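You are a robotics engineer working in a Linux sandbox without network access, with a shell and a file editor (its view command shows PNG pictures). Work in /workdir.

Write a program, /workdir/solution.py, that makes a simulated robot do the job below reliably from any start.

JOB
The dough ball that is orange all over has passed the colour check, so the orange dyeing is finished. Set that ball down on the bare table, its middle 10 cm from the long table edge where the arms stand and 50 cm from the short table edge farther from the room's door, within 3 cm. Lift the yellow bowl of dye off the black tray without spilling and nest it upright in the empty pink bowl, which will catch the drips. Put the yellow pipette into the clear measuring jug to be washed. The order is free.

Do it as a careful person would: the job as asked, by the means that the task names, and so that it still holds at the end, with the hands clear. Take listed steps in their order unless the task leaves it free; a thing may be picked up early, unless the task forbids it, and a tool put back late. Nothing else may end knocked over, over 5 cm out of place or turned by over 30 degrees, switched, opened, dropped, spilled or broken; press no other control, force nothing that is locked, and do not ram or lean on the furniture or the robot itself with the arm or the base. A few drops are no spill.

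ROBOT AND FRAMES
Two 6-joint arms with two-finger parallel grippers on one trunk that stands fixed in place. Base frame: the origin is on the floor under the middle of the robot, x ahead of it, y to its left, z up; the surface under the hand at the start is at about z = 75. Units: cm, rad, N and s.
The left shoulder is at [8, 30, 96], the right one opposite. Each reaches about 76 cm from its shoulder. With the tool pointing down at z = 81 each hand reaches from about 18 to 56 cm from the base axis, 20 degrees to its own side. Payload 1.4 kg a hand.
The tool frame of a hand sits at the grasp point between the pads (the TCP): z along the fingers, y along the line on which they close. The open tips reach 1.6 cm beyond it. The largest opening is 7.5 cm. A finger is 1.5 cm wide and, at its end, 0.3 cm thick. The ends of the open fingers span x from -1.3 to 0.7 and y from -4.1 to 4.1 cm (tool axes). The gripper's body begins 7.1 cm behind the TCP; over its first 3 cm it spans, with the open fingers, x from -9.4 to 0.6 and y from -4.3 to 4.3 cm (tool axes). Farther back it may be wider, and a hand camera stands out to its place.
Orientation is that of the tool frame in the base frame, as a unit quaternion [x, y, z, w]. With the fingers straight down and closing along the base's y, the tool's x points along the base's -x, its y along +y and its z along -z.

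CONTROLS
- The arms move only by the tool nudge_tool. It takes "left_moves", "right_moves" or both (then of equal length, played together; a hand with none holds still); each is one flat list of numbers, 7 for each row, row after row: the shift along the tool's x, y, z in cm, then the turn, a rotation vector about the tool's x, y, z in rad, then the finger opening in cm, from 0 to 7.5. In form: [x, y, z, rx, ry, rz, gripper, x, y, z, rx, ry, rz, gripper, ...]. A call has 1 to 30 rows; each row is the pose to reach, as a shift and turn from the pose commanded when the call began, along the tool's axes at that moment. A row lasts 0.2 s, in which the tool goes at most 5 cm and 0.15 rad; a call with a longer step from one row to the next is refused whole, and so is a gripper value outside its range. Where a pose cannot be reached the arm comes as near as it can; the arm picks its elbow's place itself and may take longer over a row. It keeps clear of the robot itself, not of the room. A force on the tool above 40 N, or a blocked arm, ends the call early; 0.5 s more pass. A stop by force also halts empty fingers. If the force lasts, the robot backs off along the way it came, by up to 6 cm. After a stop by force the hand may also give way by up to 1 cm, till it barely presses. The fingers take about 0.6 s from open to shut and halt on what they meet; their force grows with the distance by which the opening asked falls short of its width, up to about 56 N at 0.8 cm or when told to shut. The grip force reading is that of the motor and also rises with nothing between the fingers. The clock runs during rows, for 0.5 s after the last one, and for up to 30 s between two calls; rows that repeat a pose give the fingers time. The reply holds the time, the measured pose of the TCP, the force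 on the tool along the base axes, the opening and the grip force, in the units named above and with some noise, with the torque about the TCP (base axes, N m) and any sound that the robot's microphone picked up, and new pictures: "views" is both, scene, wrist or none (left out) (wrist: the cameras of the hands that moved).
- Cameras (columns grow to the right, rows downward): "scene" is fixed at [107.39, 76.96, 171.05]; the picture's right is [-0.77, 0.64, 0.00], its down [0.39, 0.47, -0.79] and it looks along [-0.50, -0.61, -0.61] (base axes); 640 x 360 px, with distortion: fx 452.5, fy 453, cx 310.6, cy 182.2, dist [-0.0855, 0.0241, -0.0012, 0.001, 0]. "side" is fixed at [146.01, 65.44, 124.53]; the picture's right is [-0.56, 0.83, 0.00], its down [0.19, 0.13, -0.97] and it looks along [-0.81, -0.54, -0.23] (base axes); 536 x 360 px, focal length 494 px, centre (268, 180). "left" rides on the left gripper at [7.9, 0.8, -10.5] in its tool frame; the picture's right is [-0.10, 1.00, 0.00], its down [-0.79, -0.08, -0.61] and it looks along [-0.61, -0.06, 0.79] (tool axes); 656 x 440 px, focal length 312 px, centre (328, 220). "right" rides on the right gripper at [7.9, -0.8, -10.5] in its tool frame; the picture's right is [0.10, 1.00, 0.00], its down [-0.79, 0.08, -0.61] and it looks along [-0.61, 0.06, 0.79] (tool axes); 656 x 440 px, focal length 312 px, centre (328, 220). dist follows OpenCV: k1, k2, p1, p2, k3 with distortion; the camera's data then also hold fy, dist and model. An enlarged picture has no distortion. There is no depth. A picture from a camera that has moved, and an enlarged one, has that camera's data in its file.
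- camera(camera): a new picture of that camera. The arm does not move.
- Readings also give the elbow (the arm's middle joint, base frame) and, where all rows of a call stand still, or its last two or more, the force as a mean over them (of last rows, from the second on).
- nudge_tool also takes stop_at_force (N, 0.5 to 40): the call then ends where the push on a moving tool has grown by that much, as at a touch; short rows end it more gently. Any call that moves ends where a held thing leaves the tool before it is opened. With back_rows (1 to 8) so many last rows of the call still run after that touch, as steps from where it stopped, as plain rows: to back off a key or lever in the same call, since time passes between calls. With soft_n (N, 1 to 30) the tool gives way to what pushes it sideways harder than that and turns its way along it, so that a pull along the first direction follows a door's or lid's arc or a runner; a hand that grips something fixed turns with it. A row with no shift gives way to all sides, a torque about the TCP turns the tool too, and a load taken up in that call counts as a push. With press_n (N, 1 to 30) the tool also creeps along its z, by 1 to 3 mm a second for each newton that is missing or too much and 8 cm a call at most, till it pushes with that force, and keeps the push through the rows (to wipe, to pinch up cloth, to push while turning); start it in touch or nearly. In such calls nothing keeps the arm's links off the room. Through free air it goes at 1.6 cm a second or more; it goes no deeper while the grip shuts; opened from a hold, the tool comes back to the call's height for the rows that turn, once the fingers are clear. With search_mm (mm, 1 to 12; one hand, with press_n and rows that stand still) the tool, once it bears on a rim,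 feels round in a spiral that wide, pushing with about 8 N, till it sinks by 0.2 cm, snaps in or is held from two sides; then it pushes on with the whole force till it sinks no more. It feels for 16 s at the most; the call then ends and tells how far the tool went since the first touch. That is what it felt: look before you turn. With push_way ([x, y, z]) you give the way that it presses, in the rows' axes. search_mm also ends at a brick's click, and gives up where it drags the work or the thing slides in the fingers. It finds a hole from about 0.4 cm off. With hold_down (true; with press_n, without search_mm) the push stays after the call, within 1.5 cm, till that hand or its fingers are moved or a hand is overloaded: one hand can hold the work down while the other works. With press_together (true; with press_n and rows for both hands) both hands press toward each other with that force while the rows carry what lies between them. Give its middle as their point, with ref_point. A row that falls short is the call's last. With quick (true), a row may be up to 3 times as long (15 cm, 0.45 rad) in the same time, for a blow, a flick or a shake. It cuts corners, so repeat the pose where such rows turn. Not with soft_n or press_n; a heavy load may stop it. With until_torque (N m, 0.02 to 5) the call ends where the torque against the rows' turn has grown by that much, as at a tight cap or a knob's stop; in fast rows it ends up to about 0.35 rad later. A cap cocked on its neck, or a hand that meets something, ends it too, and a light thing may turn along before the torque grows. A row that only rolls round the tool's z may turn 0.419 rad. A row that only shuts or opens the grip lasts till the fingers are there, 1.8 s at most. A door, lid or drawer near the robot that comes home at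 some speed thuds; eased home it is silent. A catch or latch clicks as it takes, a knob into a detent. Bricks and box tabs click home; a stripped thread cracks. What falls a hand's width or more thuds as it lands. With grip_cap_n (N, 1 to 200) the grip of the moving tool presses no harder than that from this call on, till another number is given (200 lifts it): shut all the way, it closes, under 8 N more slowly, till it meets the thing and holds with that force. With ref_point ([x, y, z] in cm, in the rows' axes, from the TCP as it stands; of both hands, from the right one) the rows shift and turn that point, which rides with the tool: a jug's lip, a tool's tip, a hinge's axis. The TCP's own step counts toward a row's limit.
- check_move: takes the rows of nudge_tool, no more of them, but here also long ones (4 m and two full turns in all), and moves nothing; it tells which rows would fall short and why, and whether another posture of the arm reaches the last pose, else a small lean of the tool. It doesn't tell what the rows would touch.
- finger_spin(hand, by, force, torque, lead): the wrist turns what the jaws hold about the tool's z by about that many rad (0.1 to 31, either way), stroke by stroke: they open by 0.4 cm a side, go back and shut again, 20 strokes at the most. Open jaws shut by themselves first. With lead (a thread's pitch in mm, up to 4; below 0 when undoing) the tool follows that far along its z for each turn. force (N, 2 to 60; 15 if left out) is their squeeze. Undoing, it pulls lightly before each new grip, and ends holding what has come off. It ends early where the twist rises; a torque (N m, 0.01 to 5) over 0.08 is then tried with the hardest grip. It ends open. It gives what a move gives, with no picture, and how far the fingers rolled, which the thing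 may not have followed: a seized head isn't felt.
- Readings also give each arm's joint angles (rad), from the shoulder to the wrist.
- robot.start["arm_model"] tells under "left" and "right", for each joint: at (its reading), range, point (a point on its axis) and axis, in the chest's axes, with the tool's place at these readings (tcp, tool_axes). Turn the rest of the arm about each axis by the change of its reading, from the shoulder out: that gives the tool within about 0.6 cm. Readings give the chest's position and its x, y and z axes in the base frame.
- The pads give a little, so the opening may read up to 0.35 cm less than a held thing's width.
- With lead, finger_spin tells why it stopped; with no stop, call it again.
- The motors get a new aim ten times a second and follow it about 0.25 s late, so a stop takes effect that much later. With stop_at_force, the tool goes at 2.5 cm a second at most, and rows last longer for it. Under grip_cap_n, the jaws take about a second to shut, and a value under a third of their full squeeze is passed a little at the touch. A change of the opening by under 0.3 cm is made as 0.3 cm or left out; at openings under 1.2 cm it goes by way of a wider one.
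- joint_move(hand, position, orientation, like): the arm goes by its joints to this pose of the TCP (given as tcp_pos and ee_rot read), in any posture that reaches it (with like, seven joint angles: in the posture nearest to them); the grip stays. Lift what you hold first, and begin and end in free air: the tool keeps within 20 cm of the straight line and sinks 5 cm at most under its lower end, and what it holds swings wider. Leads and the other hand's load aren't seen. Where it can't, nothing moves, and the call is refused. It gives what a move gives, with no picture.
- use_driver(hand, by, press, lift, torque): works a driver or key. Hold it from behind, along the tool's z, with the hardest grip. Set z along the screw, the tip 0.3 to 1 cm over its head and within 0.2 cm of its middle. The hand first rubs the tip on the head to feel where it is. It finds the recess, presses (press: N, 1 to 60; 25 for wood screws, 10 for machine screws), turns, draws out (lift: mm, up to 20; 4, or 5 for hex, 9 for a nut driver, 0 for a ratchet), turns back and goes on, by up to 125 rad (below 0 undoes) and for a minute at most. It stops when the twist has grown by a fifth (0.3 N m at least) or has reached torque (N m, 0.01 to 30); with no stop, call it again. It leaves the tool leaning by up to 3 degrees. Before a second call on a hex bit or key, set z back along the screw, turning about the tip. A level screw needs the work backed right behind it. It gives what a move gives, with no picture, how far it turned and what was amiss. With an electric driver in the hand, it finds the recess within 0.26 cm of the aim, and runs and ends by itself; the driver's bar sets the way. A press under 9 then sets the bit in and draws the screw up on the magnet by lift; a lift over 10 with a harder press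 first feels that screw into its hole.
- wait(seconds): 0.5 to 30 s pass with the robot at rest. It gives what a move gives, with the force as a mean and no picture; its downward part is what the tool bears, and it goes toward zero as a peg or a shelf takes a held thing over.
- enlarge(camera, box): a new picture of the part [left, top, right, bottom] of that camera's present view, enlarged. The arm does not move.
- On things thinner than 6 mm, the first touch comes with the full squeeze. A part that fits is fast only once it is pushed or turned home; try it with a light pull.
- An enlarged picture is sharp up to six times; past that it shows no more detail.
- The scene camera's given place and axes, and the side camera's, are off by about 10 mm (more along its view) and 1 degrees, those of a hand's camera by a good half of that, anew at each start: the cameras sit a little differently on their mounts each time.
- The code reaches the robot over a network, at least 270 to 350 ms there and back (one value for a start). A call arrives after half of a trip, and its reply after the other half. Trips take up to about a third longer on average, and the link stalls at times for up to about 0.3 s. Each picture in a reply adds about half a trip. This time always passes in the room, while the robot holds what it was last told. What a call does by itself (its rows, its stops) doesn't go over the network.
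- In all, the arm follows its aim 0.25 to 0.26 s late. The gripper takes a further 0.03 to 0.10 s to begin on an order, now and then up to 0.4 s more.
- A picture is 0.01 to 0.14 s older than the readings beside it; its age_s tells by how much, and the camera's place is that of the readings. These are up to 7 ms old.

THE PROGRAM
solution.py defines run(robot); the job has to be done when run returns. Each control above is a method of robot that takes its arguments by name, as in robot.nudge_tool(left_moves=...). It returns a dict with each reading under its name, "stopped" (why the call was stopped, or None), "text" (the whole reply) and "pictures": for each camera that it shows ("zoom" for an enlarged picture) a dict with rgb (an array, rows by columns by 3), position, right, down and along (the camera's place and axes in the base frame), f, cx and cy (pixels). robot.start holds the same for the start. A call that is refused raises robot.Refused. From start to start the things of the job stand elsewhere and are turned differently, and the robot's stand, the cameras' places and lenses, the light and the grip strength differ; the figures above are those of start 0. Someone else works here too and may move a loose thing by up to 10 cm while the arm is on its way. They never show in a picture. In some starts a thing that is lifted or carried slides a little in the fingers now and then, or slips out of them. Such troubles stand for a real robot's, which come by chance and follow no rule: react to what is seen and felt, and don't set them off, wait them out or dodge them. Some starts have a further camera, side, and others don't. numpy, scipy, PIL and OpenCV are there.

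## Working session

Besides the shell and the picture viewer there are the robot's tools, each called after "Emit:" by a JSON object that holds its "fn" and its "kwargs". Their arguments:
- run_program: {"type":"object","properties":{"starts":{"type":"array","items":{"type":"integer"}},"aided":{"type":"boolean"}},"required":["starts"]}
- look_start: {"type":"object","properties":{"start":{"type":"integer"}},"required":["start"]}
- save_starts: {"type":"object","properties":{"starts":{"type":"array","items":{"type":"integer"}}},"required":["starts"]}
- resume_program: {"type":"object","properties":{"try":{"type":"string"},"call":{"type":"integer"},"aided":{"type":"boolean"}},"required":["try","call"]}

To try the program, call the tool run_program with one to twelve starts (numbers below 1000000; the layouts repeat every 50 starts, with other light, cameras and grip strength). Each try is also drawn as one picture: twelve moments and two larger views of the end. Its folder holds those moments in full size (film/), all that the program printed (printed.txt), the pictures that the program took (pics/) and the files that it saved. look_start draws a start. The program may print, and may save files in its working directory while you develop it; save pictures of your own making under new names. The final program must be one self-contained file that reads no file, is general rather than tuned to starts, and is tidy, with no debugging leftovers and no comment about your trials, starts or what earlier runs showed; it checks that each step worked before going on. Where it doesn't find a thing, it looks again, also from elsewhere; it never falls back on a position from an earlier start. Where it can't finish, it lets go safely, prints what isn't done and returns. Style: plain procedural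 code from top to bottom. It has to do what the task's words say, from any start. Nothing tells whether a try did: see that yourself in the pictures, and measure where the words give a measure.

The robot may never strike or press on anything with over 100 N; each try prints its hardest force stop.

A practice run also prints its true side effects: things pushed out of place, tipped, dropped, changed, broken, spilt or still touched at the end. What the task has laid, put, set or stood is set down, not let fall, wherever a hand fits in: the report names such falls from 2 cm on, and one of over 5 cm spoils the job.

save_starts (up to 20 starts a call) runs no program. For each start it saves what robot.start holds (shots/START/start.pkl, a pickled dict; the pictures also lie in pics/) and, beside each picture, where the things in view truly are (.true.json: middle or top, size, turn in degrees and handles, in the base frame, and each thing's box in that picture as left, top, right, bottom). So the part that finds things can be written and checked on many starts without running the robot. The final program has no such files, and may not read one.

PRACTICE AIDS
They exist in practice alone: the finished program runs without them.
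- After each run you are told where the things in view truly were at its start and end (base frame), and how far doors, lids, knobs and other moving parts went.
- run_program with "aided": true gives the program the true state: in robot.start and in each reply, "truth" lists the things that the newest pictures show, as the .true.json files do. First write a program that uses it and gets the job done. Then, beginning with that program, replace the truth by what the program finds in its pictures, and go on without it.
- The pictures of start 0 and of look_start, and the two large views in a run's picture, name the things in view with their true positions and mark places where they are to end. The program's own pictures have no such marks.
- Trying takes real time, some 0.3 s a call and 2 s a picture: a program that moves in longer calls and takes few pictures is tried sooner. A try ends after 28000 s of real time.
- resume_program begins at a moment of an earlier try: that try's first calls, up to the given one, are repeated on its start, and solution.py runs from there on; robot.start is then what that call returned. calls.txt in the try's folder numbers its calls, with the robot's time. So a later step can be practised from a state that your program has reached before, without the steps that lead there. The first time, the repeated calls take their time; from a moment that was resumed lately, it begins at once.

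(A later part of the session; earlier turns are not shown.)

Emit:
{"fn": "run_program", "kwargs": {"starts": [15,18,34,19,7,22,25,14,6,30,5,17], "aided": true}}

```text
start 15: the program ran to its end; ended at 345 s after 121 calls; force stops 0; side effects: none; picture: runs/013_start15/film.png
truly, at the start (base frame, cm): all-orange dough ball middle [63.0, 25.0, 77.7], turned 90.0 degrees; craft table middle [102.0, 25.0, 37.5], turned 90.0 degrees; plastic bowl middle [66.0, 14.0, 78.0], turned 90.0 degrees; plastic bowl middle [44.6, 35.3, 77.7], turned 179.0 degrees; yellow pipette middle [42.1, 13.8, 75.5], turned 107.0 degrees; measuring jug middle [65.5, -15.0, 82.2], turned 0.0 degrees; yellow pipette bulb middle [40.2, 18.9, 75.7], slid to -0.0 (shut 0.0, open 0.6); scrap of dried leaf middle [50.8, 23.2, 75.2], turned 90.0 degrees; dark dried chickpea middle [51.3, 14.8, 75.3], turned 90.0 degrees; dark dried chickpea middle [50.1, 12.9, 75.4], turned 90.0 degrees; steel mixing bowl middle [57.0, -49.0, 80.2], turned 90.0 degrees; orange-dotted dough ball middle [70.5, 27.0, 77.4], turned 90.0 degrees; orange-flecked dough ball middle [72.5, 18.2, 77.4], turned 90.0 degrees; dark dried chickpea middle [59.4, 0.9, 75.4], turned 90.0 degrees; split dough ball middle [77.1, 33.1, 77.4], turned 90.0 degrees; kitchen scale middle [77.0, -29.5, 75.9], turned 94.0 degrees
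truly, at the end (base frame, cm): all-orange dough ball middle [50.6, -16.7, 77.4], turned 60.0 degrees; craft table middle [102.0, 25.0, 37.5], turned 90.0 degrees; plastic bowl middle [44.4, 35.2, 79.6], turned 109.0 degrees; plastic bowl middle [44.4, 35.2, 77.7], turned 179.0 degrees; yellow pipette middle [65.7, -14.0, 82.1], turned -160.0 degrees; measuring jug middle [65.5, -15.0, 82.2], turned 0.0 degrees; steel mixing bowl middle [57.0, -49.0, 80.2], turned 90.0 degrees; scrap of dried leaf middle [50.8, 23.2, 75.2], turned 90.0 degrees; lid middle [47.5, 72.0, 86.1], turned 98.0 degrees; dark dried chickpea middle [50.1, 12.9, 75.4], turned 90.0 degrees; dye bottle middle [47.5, 72.0, 80.8], turned 98.0 degrees
truly, parts that move: yellow pipette bulb slides from 0 (shut) to 6 (open) mm: -0 at the start, -0 to -0 on the way, -0 at the end; kitchen scale tare button slides from 0 (shut) to 2 (open) mm: -0 at the start, -0 to -0 on the way, -0 at the end
All three steps are done.

start 18: the program ran to its end; ended at 563 s after 193 calls; force stops 0; side effects: none; picture: runs/013_start18/film.png
truly, at the start (base frame, cm): all-orange dough ball middle [68.0, 20.0, 77.7], turned 90.0 degrees; craft table middle [107.0, 20.0, 37.5], turned 90.0 degrees; plastic bowl middle [71.0, 9.0, 78.0], turned 90.0 degrees; plastic bowl middle [51.8, 26.4, 77.7], turned 83.0 degrees; yellow pipette middle [50.5, 10.7, 75.5], turned -77.0 degrees; measuring jug middle [70.5, -20.0, 82.2], turned 0.0 degrees; scrap of dried leaf middle [55.8, 18.2, 75.2], turned 90.0 degrees; dark dried chickpea middle [56.3, 9.8, 75.3], turned 90.0 degrees; dark dried chickpea middle [55.1, 7.9, 75.4], turned 90.0 degrees; yellow pipette bulb middle [52.1,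 5.5, 75.7], slid to -0.0 (shut 0.0, open 0.6); steel mixing bowl middle [62.0, -54.0, 80.2], turned 90.0 degrees; dark dried chickpea middle [64.4, -4.1, 75.4], turned 90.0 degrees; orange-dotted dough ball middle [75.5, 22.0, 77.4], turned 90.0 degrees; lid middle [52.5, 67.0, 86.1], turned 98.0 degrees; dye bottle middle [52.5, 67.0, 80.8], turned 98.0 degrees; orange-flecked dough ball middle [77.5, 13.2, 77.4], turned 90.0 degrees
truly, at the end (base frame, cm): all-orange dough ball middle [56.0, -21.6, 77.4], turned 74.0 degrees; craft table middle [107.0, 20.0, 37.5], turned 90.0 degrees; plastic bowl middle [52.1, 26.2, 79.3], turned 84.0 degrees; plastic bowl middle [52.1, 26.2, 77.7], turned 84.0 degrees; yellow pipette middle [71.9, -19.7, 82.5], turned 176.0 degrees; measuring jug middle [70.5, -20.0, 82.2], turned 0.0 degrees; lid middle [52.5, 67.0, 86.1], turned 98.0 degrees; steel mixing bowl middle [62.0, -54.0, 80.2], turned 90.0 degrees; dye bottle middle [52.5, 67.0, 80.8], turned 98.0 degrees; scrap of dried leaf middle [55.8, 18.2, 75.2], turned 90.0 degrees; lid middle [53.7, 73.8, 86.1], turned 80.0 degrees
truly, parts that move: yellow pipette bulb slides from 0 (shut) to 6 (open) mm: -0 at the start, -0 to -0 on the way, -0 at the end; kitchen scale tare button slides from 0 (shut) to 2 (open) mm: -0 at the start, -0 to -0 on the way, -0 at the end; red-stained pipette bulb slides from 0 (shut) to 6 (open) mm: -0 at the start, -0 to -0 on the way, -0 at the end
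All three steps are done.

start 34: the program ran to its end; ended at 403 s after 137 calls; force stops 0; side effects: spilled 5 ml or g; something was spilt; picture: runs/013_start34/film.png
truly, at the start (base frame, cm): all-orange dough ball middle [68.0, 25.0, 77.7], turned 90.0 degrees; craft table middle [107.0, 25.0, 37.5], turned 90.0 degrees; plastic bowl middle [71.0, 14.0, 78.0], turned 90.0 degrees; plastic bowl middle [50.5, 35.3, 77.7], turned 62.0 degrees; yellow pipette middle [51.6, 7.4, 75.5], turned -108.0 degrees; measuring jug middle [70.5, -15.0, 82.2], turned 0.0 degrees; scrap of dried leaf middle [55.8, 23.2, 75.2], turned 90.0 degrees; steel mixing bowl middle [62.0, -49.0, 80.2], turned 90.0 degrees; yellow pipette bulb middle [50.3, 2.1, 75.7], slid to -0.0 (shut 0.0, open 0.6); orange-dotted dough ball middle [75.5, 27.0, 77.4], turned 90.0 degrees; orange-flecked dough ball middle [77.5, 18.2, 77.4], turned 90.0 degrees; split dough ball middle [82.1, 33.1, 77.4], turned 90.0 degrees; kitchen scale middle [82.0, -29.5, 75.9], turned 94.0 degrees; blue-patched dough ball middle [82.2, 19.9, 77.5], turned 90.0 degrees
truly, at the end (base frame, cm): all-orange dough ball middle [55.6, -16.9, 77.4], turned 61.0 degrees; craft table middle [107.0, 25.0, 37.5], turned 90.0 degrees; plastic bowl middle [50.7, 35.0, 79.3], turned 106.0 degrees; plastic bowl middle [50.7, 35.0, 77.7], turned 86.0 degrees; yellow pipette middle [71.8, -14.1, 82.5], turned -166.0 degrees; measuring jug middle [70.5, -15.0, 82.2], turned 0.0 degrees; steel mixing bowl middle [62.0, -49.0, 80.2], turned 90.0 degrees; scrap of dried leaf middle [55.8, 23.2, 75.2], turned 90.0 degrees; dark dried chickpea middle [55.1, 12.9, 75.4], turned 90.0 degrees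; dye bottle middle [52.5, 72.0, 80.8], turned 98.0 degrees
truly, parts that move: yellow pipette bulb slides from 0 (shut) to 6 (open) mm: -0 at the start, -0 to -0 on the way, -0 at the end; kitchen scale tare button slides from 0 (shut) to 2 (open) mm: -0 at the start, -0 to -0 on the way, -0 at the end
All three steps are done.

start 19: the program ran to its end; ended at 395 s after 137 calls; force stops 0; side effects: none; picture: runs/013_start19/film.png
truly, at the start (base frame, cm): all-orange dough ball middle [58.0, 20.0, 77.7], turned 90.0 degrees; craft table middle [97.0, 20.0, 37.5], turned 90.0 degrees; plastic bowl middle [61.0, 9.0, 78.0], turned 90.0 degrees; plastic bowl middle [40.5, 28.0, 77.7], turned -23.0 degrees; yellow pipette middle [45.9, -8.7, 75.5], turned 105.0 degrees; measuring jug middle [60.5, -20.0, 82.2], turned 0.0 degrees; scrap of dried leaf middle [45.8, 18.2, 75.2], turned 90.0 degrees; dark dried chickpea middle [46.3, 9.8, 75.3], turned 90.0 degrees; dark dried chickpea middle [45.1, 7.9, 75.4], turned 90.0 degrees; steel mixing bowl middle [52.0, -54.0, 80.2], turned 90.0 degrees; orange-dotted dough ball middle [65.5, 22.0, 77.4], turned 90.0 degrees; yellow pipette bulb middle [44.1, -3.6, 75.7], slid to -0.0 (shut 0.0, open 0.6); dark dried chickpea middle [54.4, -4.1, 75.4], turned 90.0 degrees; split dough ball middle [72.1, 28.1, 77.4], turned 90.0 degrees; orange-flecked dough ball middle [67.5, 13.2, 77.4], turned 90.0 degrees; kitchen scale middle [72.0, -34.5, 75.9], turned 94.0 degrees
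truly, at the end (base frame, cm): all-orange dough ball middle [46.0, -22.0, 77.4], turned 44.0 degrees; craft table middle [97.0, 20.0, 37.5], turned 90.0 degrees; plastic bowl middle [40.6, 28.1, 79.6], turned 88.0 degrees; plastic bowl middle [40.6, 28.1, 77.7], turned -22.0 degrees; yellow pipette middle [60.6, -19.7, 81.9], turned -169.0 degrees; measuring jug middle [60.5, -20.0, 82.2], turned 0.0 degrees; steel mixing bowl middle [52.0, -54.0, 80.2], turned 90.0 degrees; lid middle [42.5, 67.0, 86.1], turned 98.0 degrees; scrap of dried leaf middle [45.8, 18.2, 75.2], turned 90.0 degrees; dye bottle middle [42.5, 67.0, 80.8], turned 98.0 degrees; lid middle [43.7, 73.8, 86.1], turned 80.0 degrees; dark dried chickpea middle [45.1, 7.9, 75.4], turned 90.0 degrees; dye bottle middle [43.7, 73.8, 80.8], turned 80.0 degrees; orange-dotted dough ball middle [65.5, 22.0, 77.4], turned 90.0 degrees
truly, parts that move: yellow pipette bulb slides from 0 (shut) to 6 (open) mm: -0 at the start, -0 to -0 on the way, -0 at the end; kitchen scale tare button slides from 0 (shut) to 2 (open) mm: -0 at the start, -0 to -0 on the way, -0 at the end
All three steps are done.

start 7: the program ran to its end; ended at 435 s after 154 calls; force stops 0; side effects: none; picture: runs/013_start7/film.png
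truly, at the start (base frame, cm): all-orange dough ball middle [68.0, 20.0, 77.7], turned 90.0 degrees; craft table middle [107.0, 20.0, 37.5], turned 90.0 degrees; plastic bowl middle [71.0, 9.0, 78.0], turned 90.0 degrees; plastic bowl middle [51.1, 36.1, 77.7], turned 87.0 degrees; yellow pipette middle [53.3, -3.6, 75.5], turned -88.0 degrees; measuring jug middle [70.5, -20.0, 82.2], turned 0.0 degrees; scrap of dried leaf middle [55.8, 18.2, 75.2], turned 90.0 degrees; dark dried chickpea middle [56.3, 9.8, 75.3], turned 90.0 degrees; dark dried chickpea middle [55.1, 7.9, 75.4], turned 90.0 degrees; steel mixing bowl middle [62.0, -54.0, 80.2], turned 90.0 degrees; orange-dotted dough ball middle [75.5, 22.0, 77.4], turned 90.0 degrees; lid middle [52.5, 67.0, 86.1], turned 98.0 degrees; dye bottle middle [52.5, 67.0, 80.8], turned 98.0 degrees; orange-flecked dough ball middle [77.5, 13.2, 77.4], turned 90.0 degrees; split dough ball middle [82.1, 28.1, 77.4], turned 90.0 degrees; kitchen scale middle [82.0, -34.5, 75.9], turned 94.0 degrees
truly, at the end (base frame, cm): all-orange dough ball middle [55.8, -21.4, 77.4], turned 71.0 degrees; craft table middle [107.0, 20.0, 37.5], turned 90.0 degrees; plastic bowl middle [50.7, 35.8, 79.3], turned 89.0 degrees; plastic bowl middle [50.7, 35.8, 77.7], turned 89.0 degrees; yellow pipette middle [71.6, -19.6, 82.4], turned -176.0 degrees; measuring jug middle [70.5, -20.0, 82.2], turned 0.0 degrees; lid middle [52.5, 67.0, 86.1], turned 98.0 degrees; steel mixing bowl middle [62.0, -54.0, 80.2], turned 90.0 degrees; dye bottle middle [52.5, 67.0, 80.8], turned 98.0 degrees; scrap of dried leaf middle [55.8, 18.2, 75.2], turned 90.0 degrees
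truly, parts that move: yellow pipette bulb slides from 0 (shut) to 6 (open) mm: -0 at the start, -0 to -0 on the way, -0 at the end; kitchen scale tare button slides from 0 (shut) to 2 (open) mm: -0 at the start, -0 to -0 on the way, -0 at the end
All three steps are done.

start 22: the program ran to its end; ended at 378 s after 133 calls; force stops 0; side effects: none; picture: runs/013_start22/film.png
truly, at the start (base frame, cm): all-orange dough ball middle [68.0, 20.0, 77.7], turned 90.0 degrees; craft table middle [107.0, 20.0, 37.5], turned 90.0 degrees; plastic bowl middle [71.0, 9.0, 78.0], turned 90.0 degrees; plastic bowl middle [49.9, 29.7, 77.7], turned 1.0 degrees; yellow pipette middle [48.1, -7.5, 75.5], turned 105.0 degrees; measuring jug middle [70.5, -20.0, 82.2], turned 0.0 degrees; scrap of dried leaf middle [55.8, 18.2, 75.2], turned 90.0 degrees; dark dried chickpea middle [55.1, 7.9, 75.4], turned 90.0 degrees; yellow pipette bulb middle [46.4, -2.4, 75.7], slid to -0.0 (shut 0.0, open 0.6); steel mixing bowl middle [62.0, -54.0, 80.2], turned 90.0 degrees; orange-dotted dough ball middle [75.5, 22.0, 77.4], turned 90.0 degrees; orange-flecked dough ball middle [77.5, 13.2, 77.4], turned 90.0 degrees; split dough ball middle [82.1, 28.1, 77.4], turned 90.0 degrees; kitchen scale middle [82.0, -34.5, 75.9], turned 94.0 degrees
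truly, at the end (base frame, cm): all-orange dough ball middle [55.6, -21.5, 77.4], turned 74.0 degrees; craft table middle [107.0, 20.0, 37.5], turned 90.0 degrees; plastic bowl middle [50.1, 29.7, 79.4], turned 84.0 degrees; plastic bowl middle [50.1, 29.7, 77.7], turned 1.0 degrees; yellow pipette middle [72.2, -19.4, 82.6], turned -170.0 degrees; measuring jug middle [70.5, -20.0, 82.2], turned 0.0 degrees; steel mixing bowl middle [62.0, -54.0, 80.2], turned 90.0 degrees; dye bottle middle [52.5, 67.0, 80.8], turned 98.0 degrees; scrap of dried leaf middle [55.8, 18.2, 75.2], turned 90.0 degrees
truly, parts that move: yellow pipette bulb slides from 0 (shut) to 6 (open) mm: -0 at the start, -0 to -0 on the way, -0 at the end; kitchen scale tare button slides from 0 (shut) to 2 (open) mm: -0 at the start, -0 to -0 on the way, -0 at the end
All three steps are done.

start 25: the program ran to its end; ended at 413 s after 144 calls; force stops 0; side effects: none; picture: runs/013_start25/film.png
truly, at the start (base frame, cm): all-orange dough ball middle [68.0, 25.0, 77.7], turned 90.0 degrees; craft table middle [107.0, 25.0, 37.5], turned 90.0 degrees; plastic bowl middle [71.0, 14.0, 78.0], turned 90.0 degrees; plastic bowl middle [50.3, 34.5, 77.7], turned 113.0 degrees; yellow pipette middle [48.9, 3.2, 75.5], turned 134.0 degrees; measuring jug middle [70.5, -15.0, 82.2], turned 0.0 degrees; scrap of dried leaf middle [55.8, 23.2, 75.2], turned 90.0 degrees; yellow pipette bulb middle [44.9, 6.8, 75.7], slid to -0.0 (shut 0.0, open 0.6); steel mixing bowl middle [62.0, -49.0, 80.2], turned 90.0 degrees; orange-dotted dough ball middle [75.5, 27.0, 77.4], turned 90.0 degrees; dark dried chickpea middle [64.4, 0.9, 75.4], turned 90.0 degrees; orange-flecked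 dough ball middle [77.5, 18.2, 77.4], turned 90.0 degrees; lid middle [52.5, 72.0, 86.1], turned 98.0 degrees; split dough ball middle [82.1, 33.1, 77.4], turned 90.0 degrees; kitchen scale middle [82.0, -29.5, 75.9], turned 94.0 degrees; dye bottle middle [52.5, 72.0, 80.8], turned 98.0 degrees
truly, at the end (base frame, cm): all-orange dough ball middle [55.4, -16.6, 77.4], turned 44.0 degrees; craft table middle [107.0, 25.0, 37.5], turned 90.0 degrees; plastic bowl middle [51.2, 34.0, 79.6], turned 107.0 degrees; plastic bowl middle [51.2, 34.0, 77.7], turned 113.0 degrees; yellow pipette middle [72.2, -13.8, 82.6], turned -165.0 degrees; measuring jug middle [70.5, -15.0, 82.2], turned 0.0 degrees; steel mixing bowl middle [62.0, -49.0, 80.2], turned 90.0 degrees; scrap of dried leaf middle [55.8, 23.2, 75.2], turned 90.0 degrees; lid middle [52.5, 72.0, 86.1], turned 98.0 degrees; dark dried chickpea middle [55.1, 12.9, 75.4], turned 90.0 degrees; dye bottle middle [52.5, 72.0, 80.8], turned 98.0 degrees
truly, parts that move: yellow pipette bulb slides from 0 (shut) to 6 (open) mm: -0 at the start, -0 to -0 on the way, -0 at the end; kitchen scale tare button slides from 0 (shut) to 2 (open) mm: -0 at the start, -0 to -0 on the way, -0 at the end
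All three steps are done.

start 14: the program ran to its end; ended at 389 s after 135 calls; force stops 0; side effects: none; picture: runs/013_start14/film.png
truly, at the start (base frame, cm): all-orange dough ball middle [58.0, 20.0, 77.7], turned 90.0 degrees; craft table middle [97.0, 20.0, 37.5], turned 90.0 degrees; plastic bowl middle [61.0, 9.0, 78.0], turned 90.0 degrees; plastic bowl middle [39.9, 38.9, 77.7], turned -88.0 degrees; yellow pipette middle [40.6, -7.0, 75.5], turned -121.0 degrees; measuring jug middle [60.5, -20.0, 82.2], turned 0.0 degrees; scrap of dried leaf middle [45.8, 18.2, 75.2], turned 90.0 degrees; yellow pipette bulb middle [38.2, -11.8, 75.7], slid to -0.0 (shut 0.0, open 0.6); dark dried chickpea middle [46.3, 9.8, 75.3], turned 90.0 degrees; dark dried chickpea middle [45.1, 7.9, 75.4], turned 90.0 degrees; steel mixing bowl middle [52.0, -54.0, 80.2], turned 90.0 degrees; orange-dotted dough ball middle [65.5, 22.0, 77.4], turned 90.0 degrees; dark dried chickpea middle [54.4, -4.1, 75.4], turned 90.0 degrees; split dough ball middle [72.1, 28.1, 77.4], turned 90.0 degrees; orange-flecked dough ball middle [67.5, 13.2, 77.4], turned 90.0 degrees; kitchen scale middle [72.0, -34.5, 75.9], turned 94.0 degrees
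truly, at the end (base frame, cm): all-orange dough ball middle [45.7, -22.4, 77.4], turned 58.0 degrees; craft table middle [97.0, 20.0, 37.5], turned 90.0 degrees; plastic bowl middle [40.1, 39.0, 79.3], turned 91.0 degrees; plastic bowl middle [40.1, 39.0, 77.7], turned -89.0 degrees; yellow pipette middle [60.4, -19.7, 81.8], turned -169.0 degrees; measuring jug middle [60.5, -20.0, 82.2], turned 0.0 degrees; steel mixing bowl middle [52.0, -54.0, 80.2], turned 90.0 degrees; lid middle [42.5, 67.0, 86.1], turned 98.0 degrees; scrap of dried leaf middle [45.8, 18.2, 75.2], turned 90.0 degrees; dye bottle middle [42.5, 67.0, 80.8], turned 98.0 degrees; lid middle [43.7, 73.8, 86.1], turned 80.0 degrees; dark dried chickpea middle [46.3, 9.8, 75.3], turned 90.0 degrees; dark dried chickpea middle [45.1, 7.9, 75.4], turned 90.0 degrees; dye bottle middle [43.7, 73.8, 80.8], turned 80.0 degrees; orange-dotted dough ball middle [65.5, 22.0, 77.4], turned 90.0 degrees
truly, parts that move: yellow pipette bulb slides from 0 (shut) to 6 (open) mm: -0 at the start, -0 to -0 on the way, -0 at the end; kitchen scale tare button slides from 0 (shut) to 2 (open) mm: -0 at the start, -0 to -0 on the way, -0 at the end
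All three steps are done.

start 6: the program ran to its end; ended at 448 s after 155 calls; force stops 0; side effects: none; picture: runs/013_start6/film.png
truly, at the start (base frame, cm): all-orange dough ball middle [68.0, 20.0, 77.7], turned 90.0 degrees; craft table middle [107.0, 20.0, 37.5], turned 90.0 degrees; plastic bowl middle [71.0, 9.0, 78.0], turned 90.0 degrees; plastic bowl middle [50.8, 32.9, 77.7], turned 112.0 degrees; yellow pipette middle [50.3, 3.6, 75.5], turned 88.0 degrees; measuring jug middle [70.5, -20.0, 82.2], turned 0.0 degrees; scrap of dried leaf middle [55.8, 18.2, 75.2], turned 90.0 degrees; yellow pipette bulb middle [50.1, 9.0, 75.7], slid to -0.0 (shut 0.0, open 0.6); dark dried chickpea middle [55.1, 7.9, 75.4], turned 90.0 degrees; steel mixing bowl middle [62.0, -54.0, 80.2], turned 90.0 degrees; dark dried chickpea middle [64.4, -4.1, 75.4], turned 90.0 degrees; orange-dotted dough ball middle [75.5, 22.0, 77.4], turned 90.0 degrees; dye bottle middle [52.5, 67.0, 80.8], turned 98.0 degrees; orange-flecked dough ball middle [77.5, 13.2, 77.4], turned 90.0 degrees; split dough ball middle [82.1, 28.1, 77.4], turned 90.0 degrees; kitchen scale middle [82.0, -34.5, 75.9], turned 94.0 degrees
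truly, at the end (base frame, cm): all-orange dough ball middle [55.2, -21.8, 77.4], turned 74.0 degrees; craft table middle [107.0, 20.0, 37.5], turned 90.0 degrees; plastic bowl middle [53.2, 32.2, 79.3], turned 91.0 degrees; plastic bowl middle [53.2, 32.2, 77.7], turned 111.0 degrees; yellow pipette middle [72.4, -19.3, 82.6], turned -170.0 degrees; measuring jug middle [70.5, -20.0, 82.2], turned 0.0 degrees; lid middle [52.5, 67.0, 86.1], turned 98.0 degrees; steel mixing bowl middle [62.0, -54.0, 80.2], turned 90.0 degrees; dye bottle middle [52.5, 67.0, 80.8], turned 98.0 degrees; scrap of dried leaf middle [55.8, 18.2, 75.2], turned 90.0 degrees; lid middle [53.7, 73.8, 86.1], turned 80.0 degrees
truly, parts that move: yellow pipette bulb slides from 0 (shut) to 6 (open) mm: -0 at the start, -0 to -0 on the way, -0 at the end; kitchen scale tare button slides from 0 (shut) to 2 (open) mm: -0 at the start, -0 to -0 on the way, -0 at the end
All three steps are done.

start 30: the program ran to its end; ended at 412 s after 143 calls; force stops 0; side effects: none; picture: runs/013_start30/film.png
truly, at the start (base frame, cm): all-orange dough ball middle [68.0, 25.0, 77.7], turned 90.0 degrees; craft table middle [107.0, 25.0, 37.5], turned 90.0 degrees; plastic bowl middle [71.0, 14.0, 78.0], turned 90.0 degrees; plastic bowl middle [51.3, 43.0, 77.7], turned 170.0 degrees; yellow pipette middle [48.5, 13.6, 75.5], turned -121.0 degrees; measuring jug middle [70.5, -15.0, 82.2], turned 0.0 degrees; scrap of dried leaf middle [55.8, 23.2, 75.2], turned 90.0 degrees; yellow pipette bulb middle [46.0, 8.8, 75.7], slid to -0.0 (shut 0.0, open 0.6); steel mixing bowl middle [62.0, -49.0, 80.2], turned 90.0 degrees; orange-dotted dough ball middle [75.5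, 27.0, 77.4], turned 90.0 degrees; orange-flecked dough ball middle [77.5, 18.2, 77.4], turned 90.0 degrees; split dough ball middle [82.1, 33.1, 77.4], turned 90.0 degrees; lid middle [52.5, 72.0, 86.1], turned 98.0 degrees; kitchen scale middle [82.0, -29.5, 75.9], turned 94.0 degrees; dye bottle middle [52.5, 72.0, 80.8], turned 98.0 degrees; blue-patched dough ball middle [82.2, 19.9, 77.5], turned 90.0 degrees
truly, at the end (base frame, cm): all-orange dough ball middle [55.8, -16.8, 77.4], turned 60.0 degrees; craft table middle [107.0, 25.0, 37.5], turned 90.0 degrees; plastic bowl middle [51.7, 43.1, 79.3], turned 88.0 degrees; plastic bowl middle [51.7, 43.1, 77.7], turned 168.0 degrees; yellow pipette middle [72.3, -13.8, 82.6], turned -166.0 degrees; measuring jug middle [70.5, -15.0, 82.2], turned 0.0 degrees; steel mixing bowl middle [62.0, -49.0, 80.2], turned 90.0 degrees; scrap of dried leaf middle [55.8, 23.2, 75.2], turned 90.0 degrees; lid middle [52.5, 72.0, 86.1], turned 98.0 degrees; dark dried chickpea middle [56.3, 14.8, 75.3], turned 90.0 degrees; dark dried chickpea middle [55.1, 12.9, 75.4], turned 90.0 degrees; dye bottle middle [52.5, 72.0, 80.8], turned 98.0 degrees
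truly, parts that move: yellow pipette bulb slides from 0 (shut) to 6 (open) mm: -0 at the start, -0 to -0 on the way, -0 at the end; kitchen scale tare button slides from 0 (shut) to 2 (open) mm: -0 at the start, -0 to -0 on the way, -0 at the end
All three steps are done.

start 5: the program ran to its end; ended at 416 s after 150 calls; force stops 0; side effects: none; picture: runs/013_start5/film.png
truly, at the start (base frame, cm): all-orange dough ball middle [63.0, 15.0, 77.7], turned 90.0 degrees; craft table middle [102.0, 15.0, 37.5], turned 90.0 degrees; plastic bowl middle [66.0, 4.0, 78.0], turned 90.0 degrees; plastic bowl middle [47.0, 22.0, 77.7], turned 90.0 degrees; yellow pipette middle [46.6, -12.1, 75.5], turned 69.0 degrees; measuring jug middle [65.5, -25.0, 82.2], turned 0.0 degrees; scrap of dried leaf middle [50.8, 13.2, 75.2], turned 90.0 degrees; yellow pipette bulb middle [48.1, -6.9, 75.7], slid to -0.0 (shut 0.0, open 0.6); dark dried chickpea middle [51.3, 4.8, 75.3], turned 90.0 degrees; dark dried chickpea middle [59.4, -9.1, 75.4], turned 90.0 degrees; dark dried chickpea middle [50.1, 2.9, 75.4], turned 90.0 degrees; lid middle [47.5, 62.0, 86.1], turned 98.0 degrees; dye bottle middle [47.5, 62.0, 80.8], turned 98.0 degrees; steel mixing bowl middle [57.0, -59.0, 80.2], turned 90.0 degrees; orange-dotted dough ball middle [70.5, 17.0, 77.4], turned 90.0 degrees; lid middle [48.7, 68.8, 86.1], turned 80.0 degrees
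truly, at the end (base frame, cm): all-orange dough ball middle [50.4, -27.0, 77.4], turned 75.0 degrees; craft table middle [102.0, 15.0, 37.5], turned 90.0 degrees; plastic bowl middle [47.2, 21.8, 79.3], turned 90.0 degrees; plastic bowl middle [47.2, 21.8, 77.7], turned 90.0 degrees; yellow pipette middle [65.6, -25.0, 81.9], turned -177.0 degrees; measuring jug middle [65.5, -25.0, 82.2], turned 0.0 degrees; lid middle [47.5, 62.0, 86.1], turned 98.0 degrees; dye bottle middle [47.5, 62.0, 80.8], turned 98.0 degrees; lid middle [48.7, 68.8, 86.1], turned 80.0 degrees; steel mixing bowl middle [57.0, -59.0, 80.2], turned 90.0 degrees; dye bottle middle [48.7, 68.8, 80.8], turned 80.0 degrees; scrap of dried leaf middle [50.8, 13.2, 75.2], turned 90.0 degrees; lid middle [47.5, 75.6, 86.1], turned 93.0 degrees; dye bottle middle [47.5, 75.6, 80.8], turned 93.0 degrees
truly, parts that move: yellow pipette bulb slides from 0 (shut) to 6 (open) mm: -0 at the start, -0 to -0 on the way, -0 at the end; red-stained pipette bulb slides from 0 (shut) to 6 (open) mm: -0 at the start, -0 to -0 on the way, -0 at the end; kitchen scale tare button slides from 0 (shut) to 2 (open) mm: -0 at the start, -0 to -0 on the way, -0 at the end
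All three steps are done.

start 17: the program ran to its end; ended at 371 s after 132 calls; force stops 0; side effects: none; picture: runs/013_start17/film.png
truly, at the start (base frame, cm): all-orange dough ball middle [63.0, 15.0, 77.7], turned 90.0 degrees; craft table middle [102.0, 15.0, 37.5], turned 90.0 degrees; plastic bowl middle [66.0, 4.0, 78.0], turned 90.0 degrees; plastic bowl middle [44.9, 33.0, 77.7], turned 174.0 degrees; yellow pipette middle [40.7, -3.2, 75.5], turned 87.0 degrees; measuring jug middle [65.5, -25.0, 82.2], turned 0.0 degrees; scrap of dried leaf middle [50.8, 13.2, 75.2], turned 90.0 degrees; dark dried chickpea middle [51.3, 4.8, 75.3], turned 90.0 degrees; dark dried chickpea middle [59.4, -9.1, 75.4], turned 90.0 degrees; dark dried chickpea middle [50.1, 2.9, 75.4], turned 90.0 degrees; lid middle [47.5, 62.0, 86.1], turned 98.0 degrees; dye bottle middle [47.5, 62.0, 80.8], turned 98.0 degrees; steel mixing bowl middle [57.0, -59.0, 80.2], turned 90.0 degrees; orange-dotted dough ball middle [70.5, 17.0, 77.4], turned 90.0 degrees; lid middle [48.7, 68.8, 86.1], turned 80.0 degrees; split dough ball middle [77.1, 23.1, 77.4], turned 90.0 degrees
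truly, at the end (base frame, cm): all-orange dough ball middle [50.5, -27.2, 77.4], turned 75.0 degrees; craft table middle [102.0, 15.0, 37.5], turned 90.0 degrees; plastic bowl middle [44.8, 33.2, 79.3], turned 98.0 degrees; plastic bowl middle [44.8, 33.2, 77.7], turned 178.0 degrees; measuring jug middle [65.5, -25.0, 82.2], turned 0.0 degrees; lid middle [47.5, 62.0, 86.1], turned 98.0 degrees; dye bottle middle [47.5, 62.0, 80.8], turned 98.0 degrees; lid middle [48.7, 68.8, 86.1], turned 80.0 degrees; steel mixing bowl middle [57.0, -59.0, 80.2], turned 90.0 degrees; dye bottle middle [48.7, 68.8, 80.8], turned 80.0 degrees; scrap of dried leaf middle [50.8, 13.2, 75.2], turned 90.0 degrees; lid middle [47.5, 75.6, 86.1], turned 93.0 degrees; dye bottle middle [47.5, 75.6, 80.8], turned 93.0 degrees
truly, parts that move: yellow pipette bulb slides from 0 (shut) to 6 (open) mm: -0 at the start, -0 to -0 on the way, -0 at the end; kitchen scale tare button slides from 0 (shut) to 2 (open) mm: -0 at the start, -0 to -0 on the way, -0 at the end
All three steps are done.
```

```bash
cd /workdir; python3 tools/summ.py 013; python3 tools/bowl.py 013
```

```text
013_start14 target[0.3 0.3] wash:- rela:r5.44 wash:r ball:l0.78 bowl:l1.85 | err jug0.9 yel0.4 pin0.5 bal0.4 pip0.3 | settle 0.19 tilt 3.0 pink moved [0. 0.] yz 79.3
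013_start15 target[0.4 0.2] wash:r ball:l0.77 bowl:l1.63 | err jug0.6 yel0.3 pin0.5 bal0.4 pip0.2 | settle 0.40 tilt 2.0 pink moved [0. 0.] yz 79.6
013_start17 target[ 0.4 -0. ] wash:r ball:l-0.19 ball:r1.67 bowl:l1.61 | err jug1.1 yel0.4 pin0.5 bal0.5 pip0.3 | settle 0.28 tilt 3.0 pink moved [0. 0.] yz 79.3
013_start18 target[0.3 0.3] wash:- rela:r4.19 wash:r ball:l-0.81 ball:r1.67 bowl:l1.27 no-pink no-pink no-pink no-pink no-pink no-pink no-pink no-pink no-pink no-pink no-pink no-pink | err jug0.4 yel0.5 pin0.2 bal0.5 pip0.6 | settle 0.29 tilt 5.0 pink moved [ 0.3 -0.2] yz 79.3
013_start19 target[ 0.2 -0.1] wash:- rela:r5.42 wash:r ball:l0.32 bowl:l1.85 | err jug0.6 yel0.3 pin0.4 bal0.5 pip0.5 | settle 0.23 tilt 2.0 pink moved [0. 0.] yz 79.6
013_start22 target[0.2 0. ] wash:r ball:l-0.25 ball:r1.67 bowl:l1.48 | err jug0.4 yel0.4 pin0.3 bal0.5 pip0.4 | settle 0.27 tilt 4.0 pink moved [0. 0.] yz 79.4
013_start25 target[0.3 0.3] wash:- rela:l5.36 wash:r ball:l0.27 bowl:l1.47 | err jug0.4 yel0.7 pin0.4 bal0.7 pip0.6 | settle 0.54 tilt 1.0 pink moved [ 0.9 -0.5] yz 79.6
013_start30 target[0.3 0.1] wash:- rela:l5.27 wash:r ball:l0.55 bowl:l1.48 | err jug0.9 yel0.4 pin0.3 bal0.4 pip0.6 | settle 0.24 tilt 4.0 pink moved [0.4 0.1] yz 79.3
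013_start34 target[0.3 0.1] wash:- rela:l5.31 wash:r ball:l0.55 bowl:l1.48 | err jug0.4 yel0.3 pin0.3 bal0.5 pip0.6 | settle 0.29 tilt 5.0 pink moved [ 0.2 -0.3] yz 79.3
013_start5 target[0.2 0.4] wash:- rela:r5.5 wash:r ball:l-0.34 ball:r1.67 bowl:l1.48 | err jug1.0 yel0.5 pin0.3 bal0.6 pip0.4 | settle 0.29 tilt 2.0 pink moved [ 0.2 -0.2] yz 79.3
013_start6 target[0.2 0.2] wash:- rela:l5.29 wash:r ball:l-0.23 ball:r1.73 bowl:l1.4 | err jug0.4 yel0.4 pin0.3 bal0.3 pip0.5 | settle 0.78 tilt 4.0 pink moved [ 2.4 -0.7] yz 79.3
013_start7 target[0.6 0.4] wash:- rela:r5.0 wash:r ball:l0.09 ball:r1.67 bowl:l1.27 | err jug0.7 yel0.7 pin0.4 bal0.6 pip0.9 | settle 0.74 tilt 6.0 pink moved [-0.4 -0.2] yz 79.3
013_14 |G2.47/0.0 |G2.05/0.0 |G1.67/0.1 |G1.37/0.1 |G0.95/0.1 |G0.42/55.1 Y(0.3 z78.1 t1) |lift t21 r-53 Y(0.2 z80.0 t1) |tr Y(- z85.6 t1) |tr Y(- z86.3 t3) Y(0.4 z85.6 t2) |dn Y(0.1 z82.0 t2) |dn Y(0.1 z81.1 t2) |open Y(0.0 z79.3) |back |up
013_15 |G2.7/0.0 |G2.31/0.0 |G1.9/0.1 |G1.51/0.0 |G1.1/0.1 |G0.48/58.0 |lift t13 r103 Y(0.6 z79.4 t1) |tr Y(- y+12 z85.8 t1) |tr Y(- y+8 z86.4 t2) Y(0.4 z85.7 t1) |dn Y(0.2 z82.0 t1) |dn Y(0.0 z80.8 t1) |open Y(0.2 z79.6) |back |up
013_17 |G2.6/0.1 |G2.2/0.1 |G1.8/0.0 |G1.4/0.3 |G1.0/0.6 |G0.4/56.1 Y(0.3 z78.1 t2) |lift t32 r-58 Y(0.9 z78.6 t1) |tr Y(- z85.5 t2) |tr Y(- z86.6 t3) Y(0.3 z85.9 t3) |dn Y(0.2 z81.8 t2) |dn Y(0.2 z81.1 t2) |open Y(0.3 y+10 z79.3) |back |up
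013_18 |G2.48/0.1 |G2.08/0.0 |G1.68/0.1 |G1.25/0.0 |G0.96/0.0 |G0.36/54.7 Y(0.4 z78.3 t5) |lift t39 r-41 Y(0.9 z78.4 t2) |tr Y(- z85.6 t4) |tr Y(- z86.2 t5) Y(0.3 z85.6 t5) |tr Y(0.8 z85.2 t5) |dn Y(0.1 z81.2 t5) |dn |open Y(0.1 z79.3) P(0.4 z77.7) |back |up
013_19 |G2.6/0.2 |G2.2/0.2 |G1.8/0.2 |G1.4/0.0 |G0.99/0.0 |G0.45/55.4 |lift t21 r-55 Y(0.5 z79.9 t1) |tr Y(- z86.3 t2) |tr Y(- z86.8 t2) Y(0.3 z85.9 t2) |dn Y(0.1 z82.3 t2) |dn Y(0.1 z81.1 t2) |open Y(0.1 z79.6) |back |up
013_22 |G2.6/0.1 |G2.21/0.1 |G1.79/0.1 |G1.4/0.1 |G0.99/0.0 |G0.37/51.6 Y(0.4 y-5 z78.2 t3) |lift t43 r-47 Y(0.8 z78.4 t1) |tr Y(- z85.3 t1) |tr Y(- z86.3 t4) Y(0.3 z85.7 t4) Y(0.4 z85.8 t4) |dn Y(0.4 z81.8 t4) |dn Y(0.1 z81.1 t4) |open Y(0.1 z79.4) |back |up
013_25 |G2.48/0.1 |G2.08/0.1 |G1.68/0.1 Y(0.3 z78.0) |G1.25/0.2 |G0.92/0.0 |G0.66/52.9 Y(0.3 z78.1 t1) |lift t24 r112 Y(0.7 z78.6 t1) |tr Y(- y+12 z85.6) |tr Y(- y+8 z86.3 t1) Y(0.5 z85.7 t1) |dn Y(0.4 z82.1 t1) |dn Y(0.0 z80.8 t1) |open Y(1.3 z79.6) P(1.0 z77.7) |back |up
013_30 |G2.59/0.1 |G2.19/0.0 |G1.81/0.2 |G1.4/0.0 |G1.0/0.1 |G0.38/55.7 Y(0.3 z78.2 t3) |lift t44 r-43 Y(0.7 z78.5) |tr Y(- z84.6 t2) |tr Y(- z86.4 t4) Y(0.4 z86.0 t3) |tr Y(1.0 z85.5 t3) |dn Y(0.1 z81.6 t3) |dn Y(0.1 z81.3 t3) |open Y(0.1 z79.3) P(0.4 z77.7) |back |up
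013_34 |G2.46/0.1 |G2.06/0.0 |G1.66/0.0 |G1.26/0.1 |G0.96/0.0 |G0.4/57.4 Y(0.3 z78.2 t2) |lift t43 r-43 Y(0.9 z78.3) |tr Y(- z85.5 t1) |tr Y(- z86.5 t5) Y(0.3 z86.1 t5) |dn Y(0.5 z81.7 t5) |dn Y(0.1 z81.2 t5) |open Y(0.2 y+17 z79.3) P(0.4 y+24 z77.7) |back |up
013_5 |G2.6/0.0 |G2.2/0.1 |G1.81/0.1 |G1.4/0.1 |G0.99/0.0 |G0.42/57.0 |lift t38 r-42 Y(0.9 z78.6 t2) |tr Y(- z85.6 t1) |tr Y(- z86.2 t1) Y(0.2 z85.7 t1) |dn Y(0.4 z81.4 t1) |dn Y(0.1 z80.8 t1) |open Y(0.1 z79.3) P(0.3 z77.7) |back |up
013_6 |G2.59/0.2 |G2.21/0.0 |G1.79/0.0 |G1.41/0.0 |G0.99/0.1 |G0.38/57.8 Y(0.3 y-5 z78.3 t3) |lift t40 r-44 Y(0.9 z78.6 t1) |tr Y(- z85.4 t2) |tr Y(- z86.3 t3) Y(0.4 z85.9 t4) |dn Y(0.7 z81.6 t3) |dn Y(0.1 z81.3 t4) |open Y(2.5 y+6 z79.3) P(2.5 z77.7) |back |up
013_7 |G2.59/0.0 |G2.21/0.1 |G1.91/0.0 |G1.5/0.1 |G0.81/0.0 |G0.38/59.0 Y(0.4 y-4 z78.3 t5) |lift t43 r-47 Y(0.8 z78.6 t2) |tr Y(- z84.9 t3) |tr Y(- z86.2 t6) Y(0.4 z85.9 t6) |dn Y(0.5 z81.4 t5) |dn |open Y(1.0 z79.3) P(0.4 z77.7) |back |up
```

```bash
cd /workdir; for s in 6 34; do echo == $s; awk '/PLAN_BOWL/{on=1} on' runs/013_start$s/log.txt | awk '/lift_bowl/{on=1} on' | cut -c1-190 | head -42; done
```

```text
== 6
132 380.9 l handle_bowl>lift_bowl>move 11 [67.3 14.2 80.6] D49.2 t40 r-44 F [ 1 -1 -3] gap 0.38 58.0  
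      TRUE yellow [69.9  9.2 78.6] 85.0 1
         miss [-0.7  0.2 -1.3] 1.9 sag [ 1.  -0.3  1.8]
133 None camera left handle_bowl>look_past_bowl
   SEE pink False
   HELD [ 3.61 -4.11  4.82] foot [69.88  8.86 75.86]
   PLAN_NESTING frame
134 388.8 l handle_bowl>nest_bowl>travel 30 [56.6 26.9 87.2] D38.2 t40 r-34 F [ 7  0 -3] gap 0.38 58.2  
      TRUE yellow [59.2 22.  85.4] 85.0 2
135 393.9 l handle_bowl>nest_bowl>travel 21 [47.7 37.5 88. ] D30.1 t42 r-21 F [ 4  1 -3] gap 0.38 58.2  
      TRUE yellow [50.4 32.6 86.3] 85.0 3
         miss [-0.1 -0.4  0.6] 0.6 sag [ 1.  -0.1  1.5]
136 395.8 l handle_bowl>nest_bowl>settle>settle 5 [47.6 37.9 87.5] D29.7 t42 r-20 F [-2 -1 -1] gap 0.38 57.7  
      TRUE yellow [50.3 33.  85.9] 85.0 4
         settled [-0.2   0.02  0.05] 0.4 at [47.63 37.71 87.46]
137 None camera left handle_bowl>nest_bowl>look_past_bowl
   SEEN pink middle=[50.73 32.81 74.84] cover=0.39 fill=1.0 score=0.39
   HELD [ 3.53 -3.92  4.13] foot [49.96 32.93 83.38]
138 400.5 l handle_bowl>nest_bowl>move 15 [48.2 37.4 83.2] D29.0 t42 r-21 F [-1  0  0] gap 0.38 57.8  
      TRUE yellow [50.9 32.7 81.6] 85.0 3
         miss [-0.2 -0.1  0.1] 0.6 sag [ 1.  -0.1  1.5]
139 402.6 l handle_bowl>nest_bowl>move 6 [48.2 37.4 82.8] D28.7 t42 r-21 F [0 0 0] gap 0.38 58.1  
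      TRUE yellow [50.8 32.7 81.3] 85.0 4
         miss [-0.2 -0.2  0.2] 0.3 sag [ 1.  -0.1  1.5]
140 404.6 l handle_bowl>nest_bowl>back_off>set_fingers 5 [48.8 37.5 83.2] D28.7 t44 r-21 F [-1  1  1] gap 2.98 0.1  
      TRUE yellow [53.2 32.2 79.3] 91.0 
      TRUE pink [53.2 32.2 77.7] 111.0 
141 407.8 l handle_bowl>nest_bowl>back_off>move 11 [47.6 37.4 86. ] D28.4 t44 r-21 F [ 4  0 -2] gap 2.98 0.0  
142 410.7 l handle_bowl>nest_bowl>back_off>rise>move 10 [47.6 37.5 91. ] D30.6 t44 r-21 F [ 0  0 -1] gap 2.98 0.1  
143 415.7 l bowl_done>face>travel 20 [36.7 32.  95.8] D37.2 t12 r-0 F [-3  0 -2] gap 7.49 0.0  
144 None camera left bowl_done
   BOWL_DONE True
   SEEN pink middle=[53.19 32.25 75.05] cover=0.28 fill=0.89 score=0.25
   SEEN yellow middle=[52.94 32.1  76.58] cover=0.72 fill=0.86 score=0.62
145 421.4 l pipette_done>face>travel 21 [ 43.6   0.6 100.6] D49.4 t23 r0 F [-4  4 -3] gap 7.49 0.2  
146 None camera left pipette_done
   SEEN jug middle=[ 69.  -20.4  75. ] score=0.42
   IN_JUG True
147 428.1 l pipette_done>make_way>park>travel 25 [30.5 38.8 98.8] D36.5 t10 r0 F [-2 -1 -2] gap 7.49 0.1  
148 432.9 r pipette_done>face>travel 19 [ 53.6 -22.8  96.6] D50.3 t16 r-0 F [-8 -1 -3] gap 7.49 0.0  
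149 None camera right pipette_done
   SEEN jug middle=[ 69.2 -19.8  75. ] score=0.83
== 34
114 338.1 l handle_bowl>lift_bowl>move 11 [67.  18.7 81.4] D46.8 t43 r-43 F [ 0  1 -5] gap 0.4 56.5  
      TRUE yellow [69.9 14.2 78.3] 87.0 
         miss [-0.7  0.3 -1.5] 2.3 sag [ 1.  -0.2  1.9]
115 None camera left handle_bowl>look_past_bowl
   SEE pink False
   HELD [ 3.74 -4.06  4.8 ] foot [70.1  13.96 75.7 ]
   PLAN_NESTING frame
116 345.9 l handle_bowl>nest_bowl>travel 30 [55.3 31.2 88.4] D35.7 t43 r-33 F [ 6  0 -2] gap 0.4 57.1  
      TRUE yellow [58.2 26.4 85.5] 87.0 1
117 350.6 l handle_bowl>nest_bowl>travel 19 [46.9 40.2 89.2] D28.7 t46 r-21 F [ 4  0 -2] gap 0.36 56.7  
      TRUE yellow [50.2 35.2 86.5] 89.0 5
         miss [-0.1 -0.3  0.7] 0.8 sag [ 1.1 -0.   1.5]
118 352.5 l handle_bowl>nest_bowl>settle>settle 5 [47.  40.5 88.7] D28.6 t46 r-21 F [ 1 -1  0] gap 0.36 57.2  
      TRUE yellow [50.3 35.5 86.1] 89.0 5
         settled [0.1  0.01 0.19] 0.3 at [47.23 39.84 87.64]
119 None camera left handle_bowl>nest_bowl>look_past_bowl
   SEEN pink middle=[50.45 35.02 74.91] cover=0.33 fill=1.0 score=0.33
   HELD [ 3.51 -3.86  4.11] foot [49.92 35.31 83.6 ]
120 357.1 l handle_bowl>nest_bowl>move 15 [47.4 39.9 84.3] D27.3 t46 r-22 F [0 1 0] gap 0.36 56.7  
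      TRUE yellow [50.7 35.2 81.7] 89.0 5
         miss [-0.2 -0.1  0.2] 0.6 sag [ 1.1 -0.   1.5]
121 359.2 l handle_bowl>nest_bowl>move 6 [47.5 39.9 84. ] D27.3 t46 r-21 F [-3 -1 -2] gap 0.36 56.9  
      TRUE yellow [50.8 35.2 81.2] 89.0 5
         miss [-0.1 -0.1  0.2] 0.4 sag [ 1.1 -0.   1.5]
122 361.3 l handle_bowl>nest_bowl>back_off>set_fingers 5 [48.3 39.9 84.6] D27.5 t48 r-21 F [-2 -1  1] gap 2.96 0.0  
      TRUE yellow [50.7 35.  79.3] 106.0 
      TRUE pink [50.7 35.  77.7] 86.0 
123 364.4 l handle_bowl>nest_bowl>back_off>move 11 [47.  39.7 87.2] D27.1 t48 r-21 F [ 2  0 -2] gap 2.96 0.1  
124 367.2 l handle_bowl>nest_bowl>back_off>rise>move 10 [47.  39.9 92.3] D29.4 t48 r-21 F [ 0  0 -2] gap 2.96 0.1  
125 372.3 l bowl_done>face>travel 21 [36.8 33.6 96.2] D36.5 t15 r1 F [-3  1 -2] gap 7.44 0.0  
126 None camera left bowl_done
   BOWL_DONE True
   SEEN pink middle=[50.43 34.94 75.05] cover=0.28 fill=0.9 score=0.25
   SEEN yellow middle=[50.47 34.85 76.34] cover=0.72 fill=0.89 score=0.64
127 378.0 l pipette_done>face>travel 21 [ 44.7   1.6 100.3] D48.8 t25 r-0 F [-2  2 -1] gap 7.44 0.0  
128 None camera left pipette_done
   SEEN jug middle=[ 69.1 -15.4  75. ] score=0.39
   IN_JUG True
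129 384.7 l pipette_done>make_way>park>travel 25 [30.6 39.5 99.3] D36.1 t13 r2 F [-1 -2 -1] gap 7.44 0.1  
130 389.4 r pipette_done>face>travel 19 [ 52.2 -19.4  95.9] D51.2 t11 r2 F [6 1 0] gap 7.46 0.1  
         miss [ 0.2 -0.  -0.5] 0.6 sag [ 0.1 -0.1  0.4]
131 None camera right pipette_done
```

View /workdir/runs/013_start34/film.png

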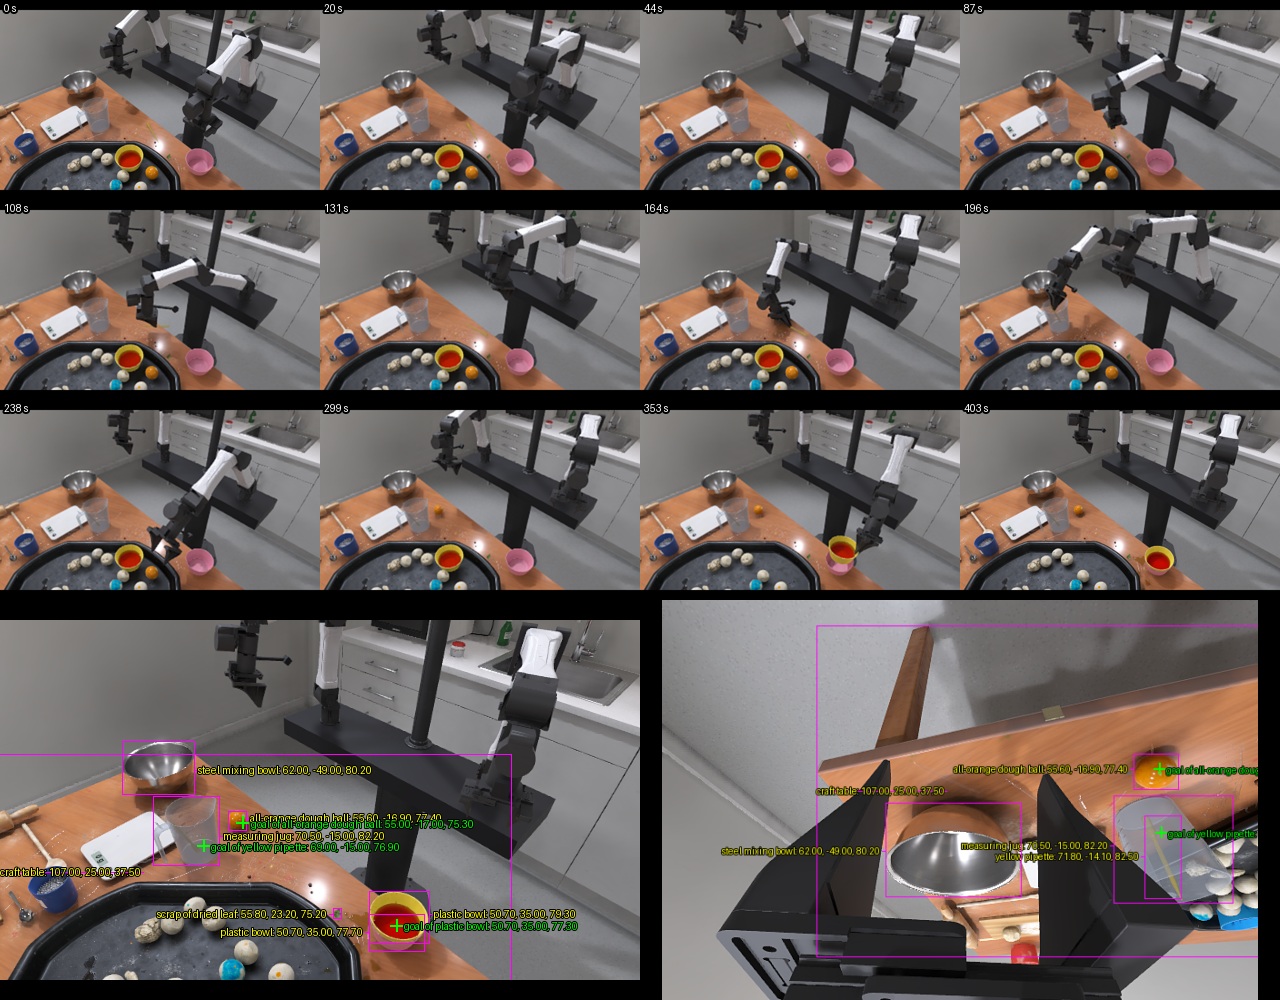

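```bash
cd /workdir; cp solution.py out/dev_013.py; sed -n 136,142p runs/013_start6/calls.txt | cut -c1-200; cat > solution.py <<'E'
import numpy as np
def run(robot):
    np.set_printoptions(suppress=True,precision=2)
    def show(tag,r):
        o=[]
        for t in r.get('truth',[]):
            if t['name']=='plastic bowl': o.append('%s %s y%s t%s'%('Y' if t['size'][0]>11.75 else 'P',np.array(t['centre']),t.get('yaw'),t.get('tilt')))
        print(tag,r['time'],r['left_tcp_pos'],r['left_finger_gap'],r['left_grasp_force'],*o)
    show('start',robot.start)
    for cap in (15,8,5,3.5,2.5,1.8,1.3,1):
        show(cap,robot.nudge_tool(left_moves=[0,0,0,0,0,0,0.0]*3,grip_cap_n=cap))
    for g in (0.8,1.2,1.6,2.0,2.5,3.0):
        show(g,robot.nudge_tool(left_moves=[0,0,0,0,0,0,g]*2))
E
```

```text
136 395.8 s nudge_tool
137 396.2 s camera
138 400.5 s nudge_tool
139 402.6 s nudge_tool
140 404.6 s nudge_tool
141 407.8 s nudge_tool
142 410.7 s nudge_tool
```

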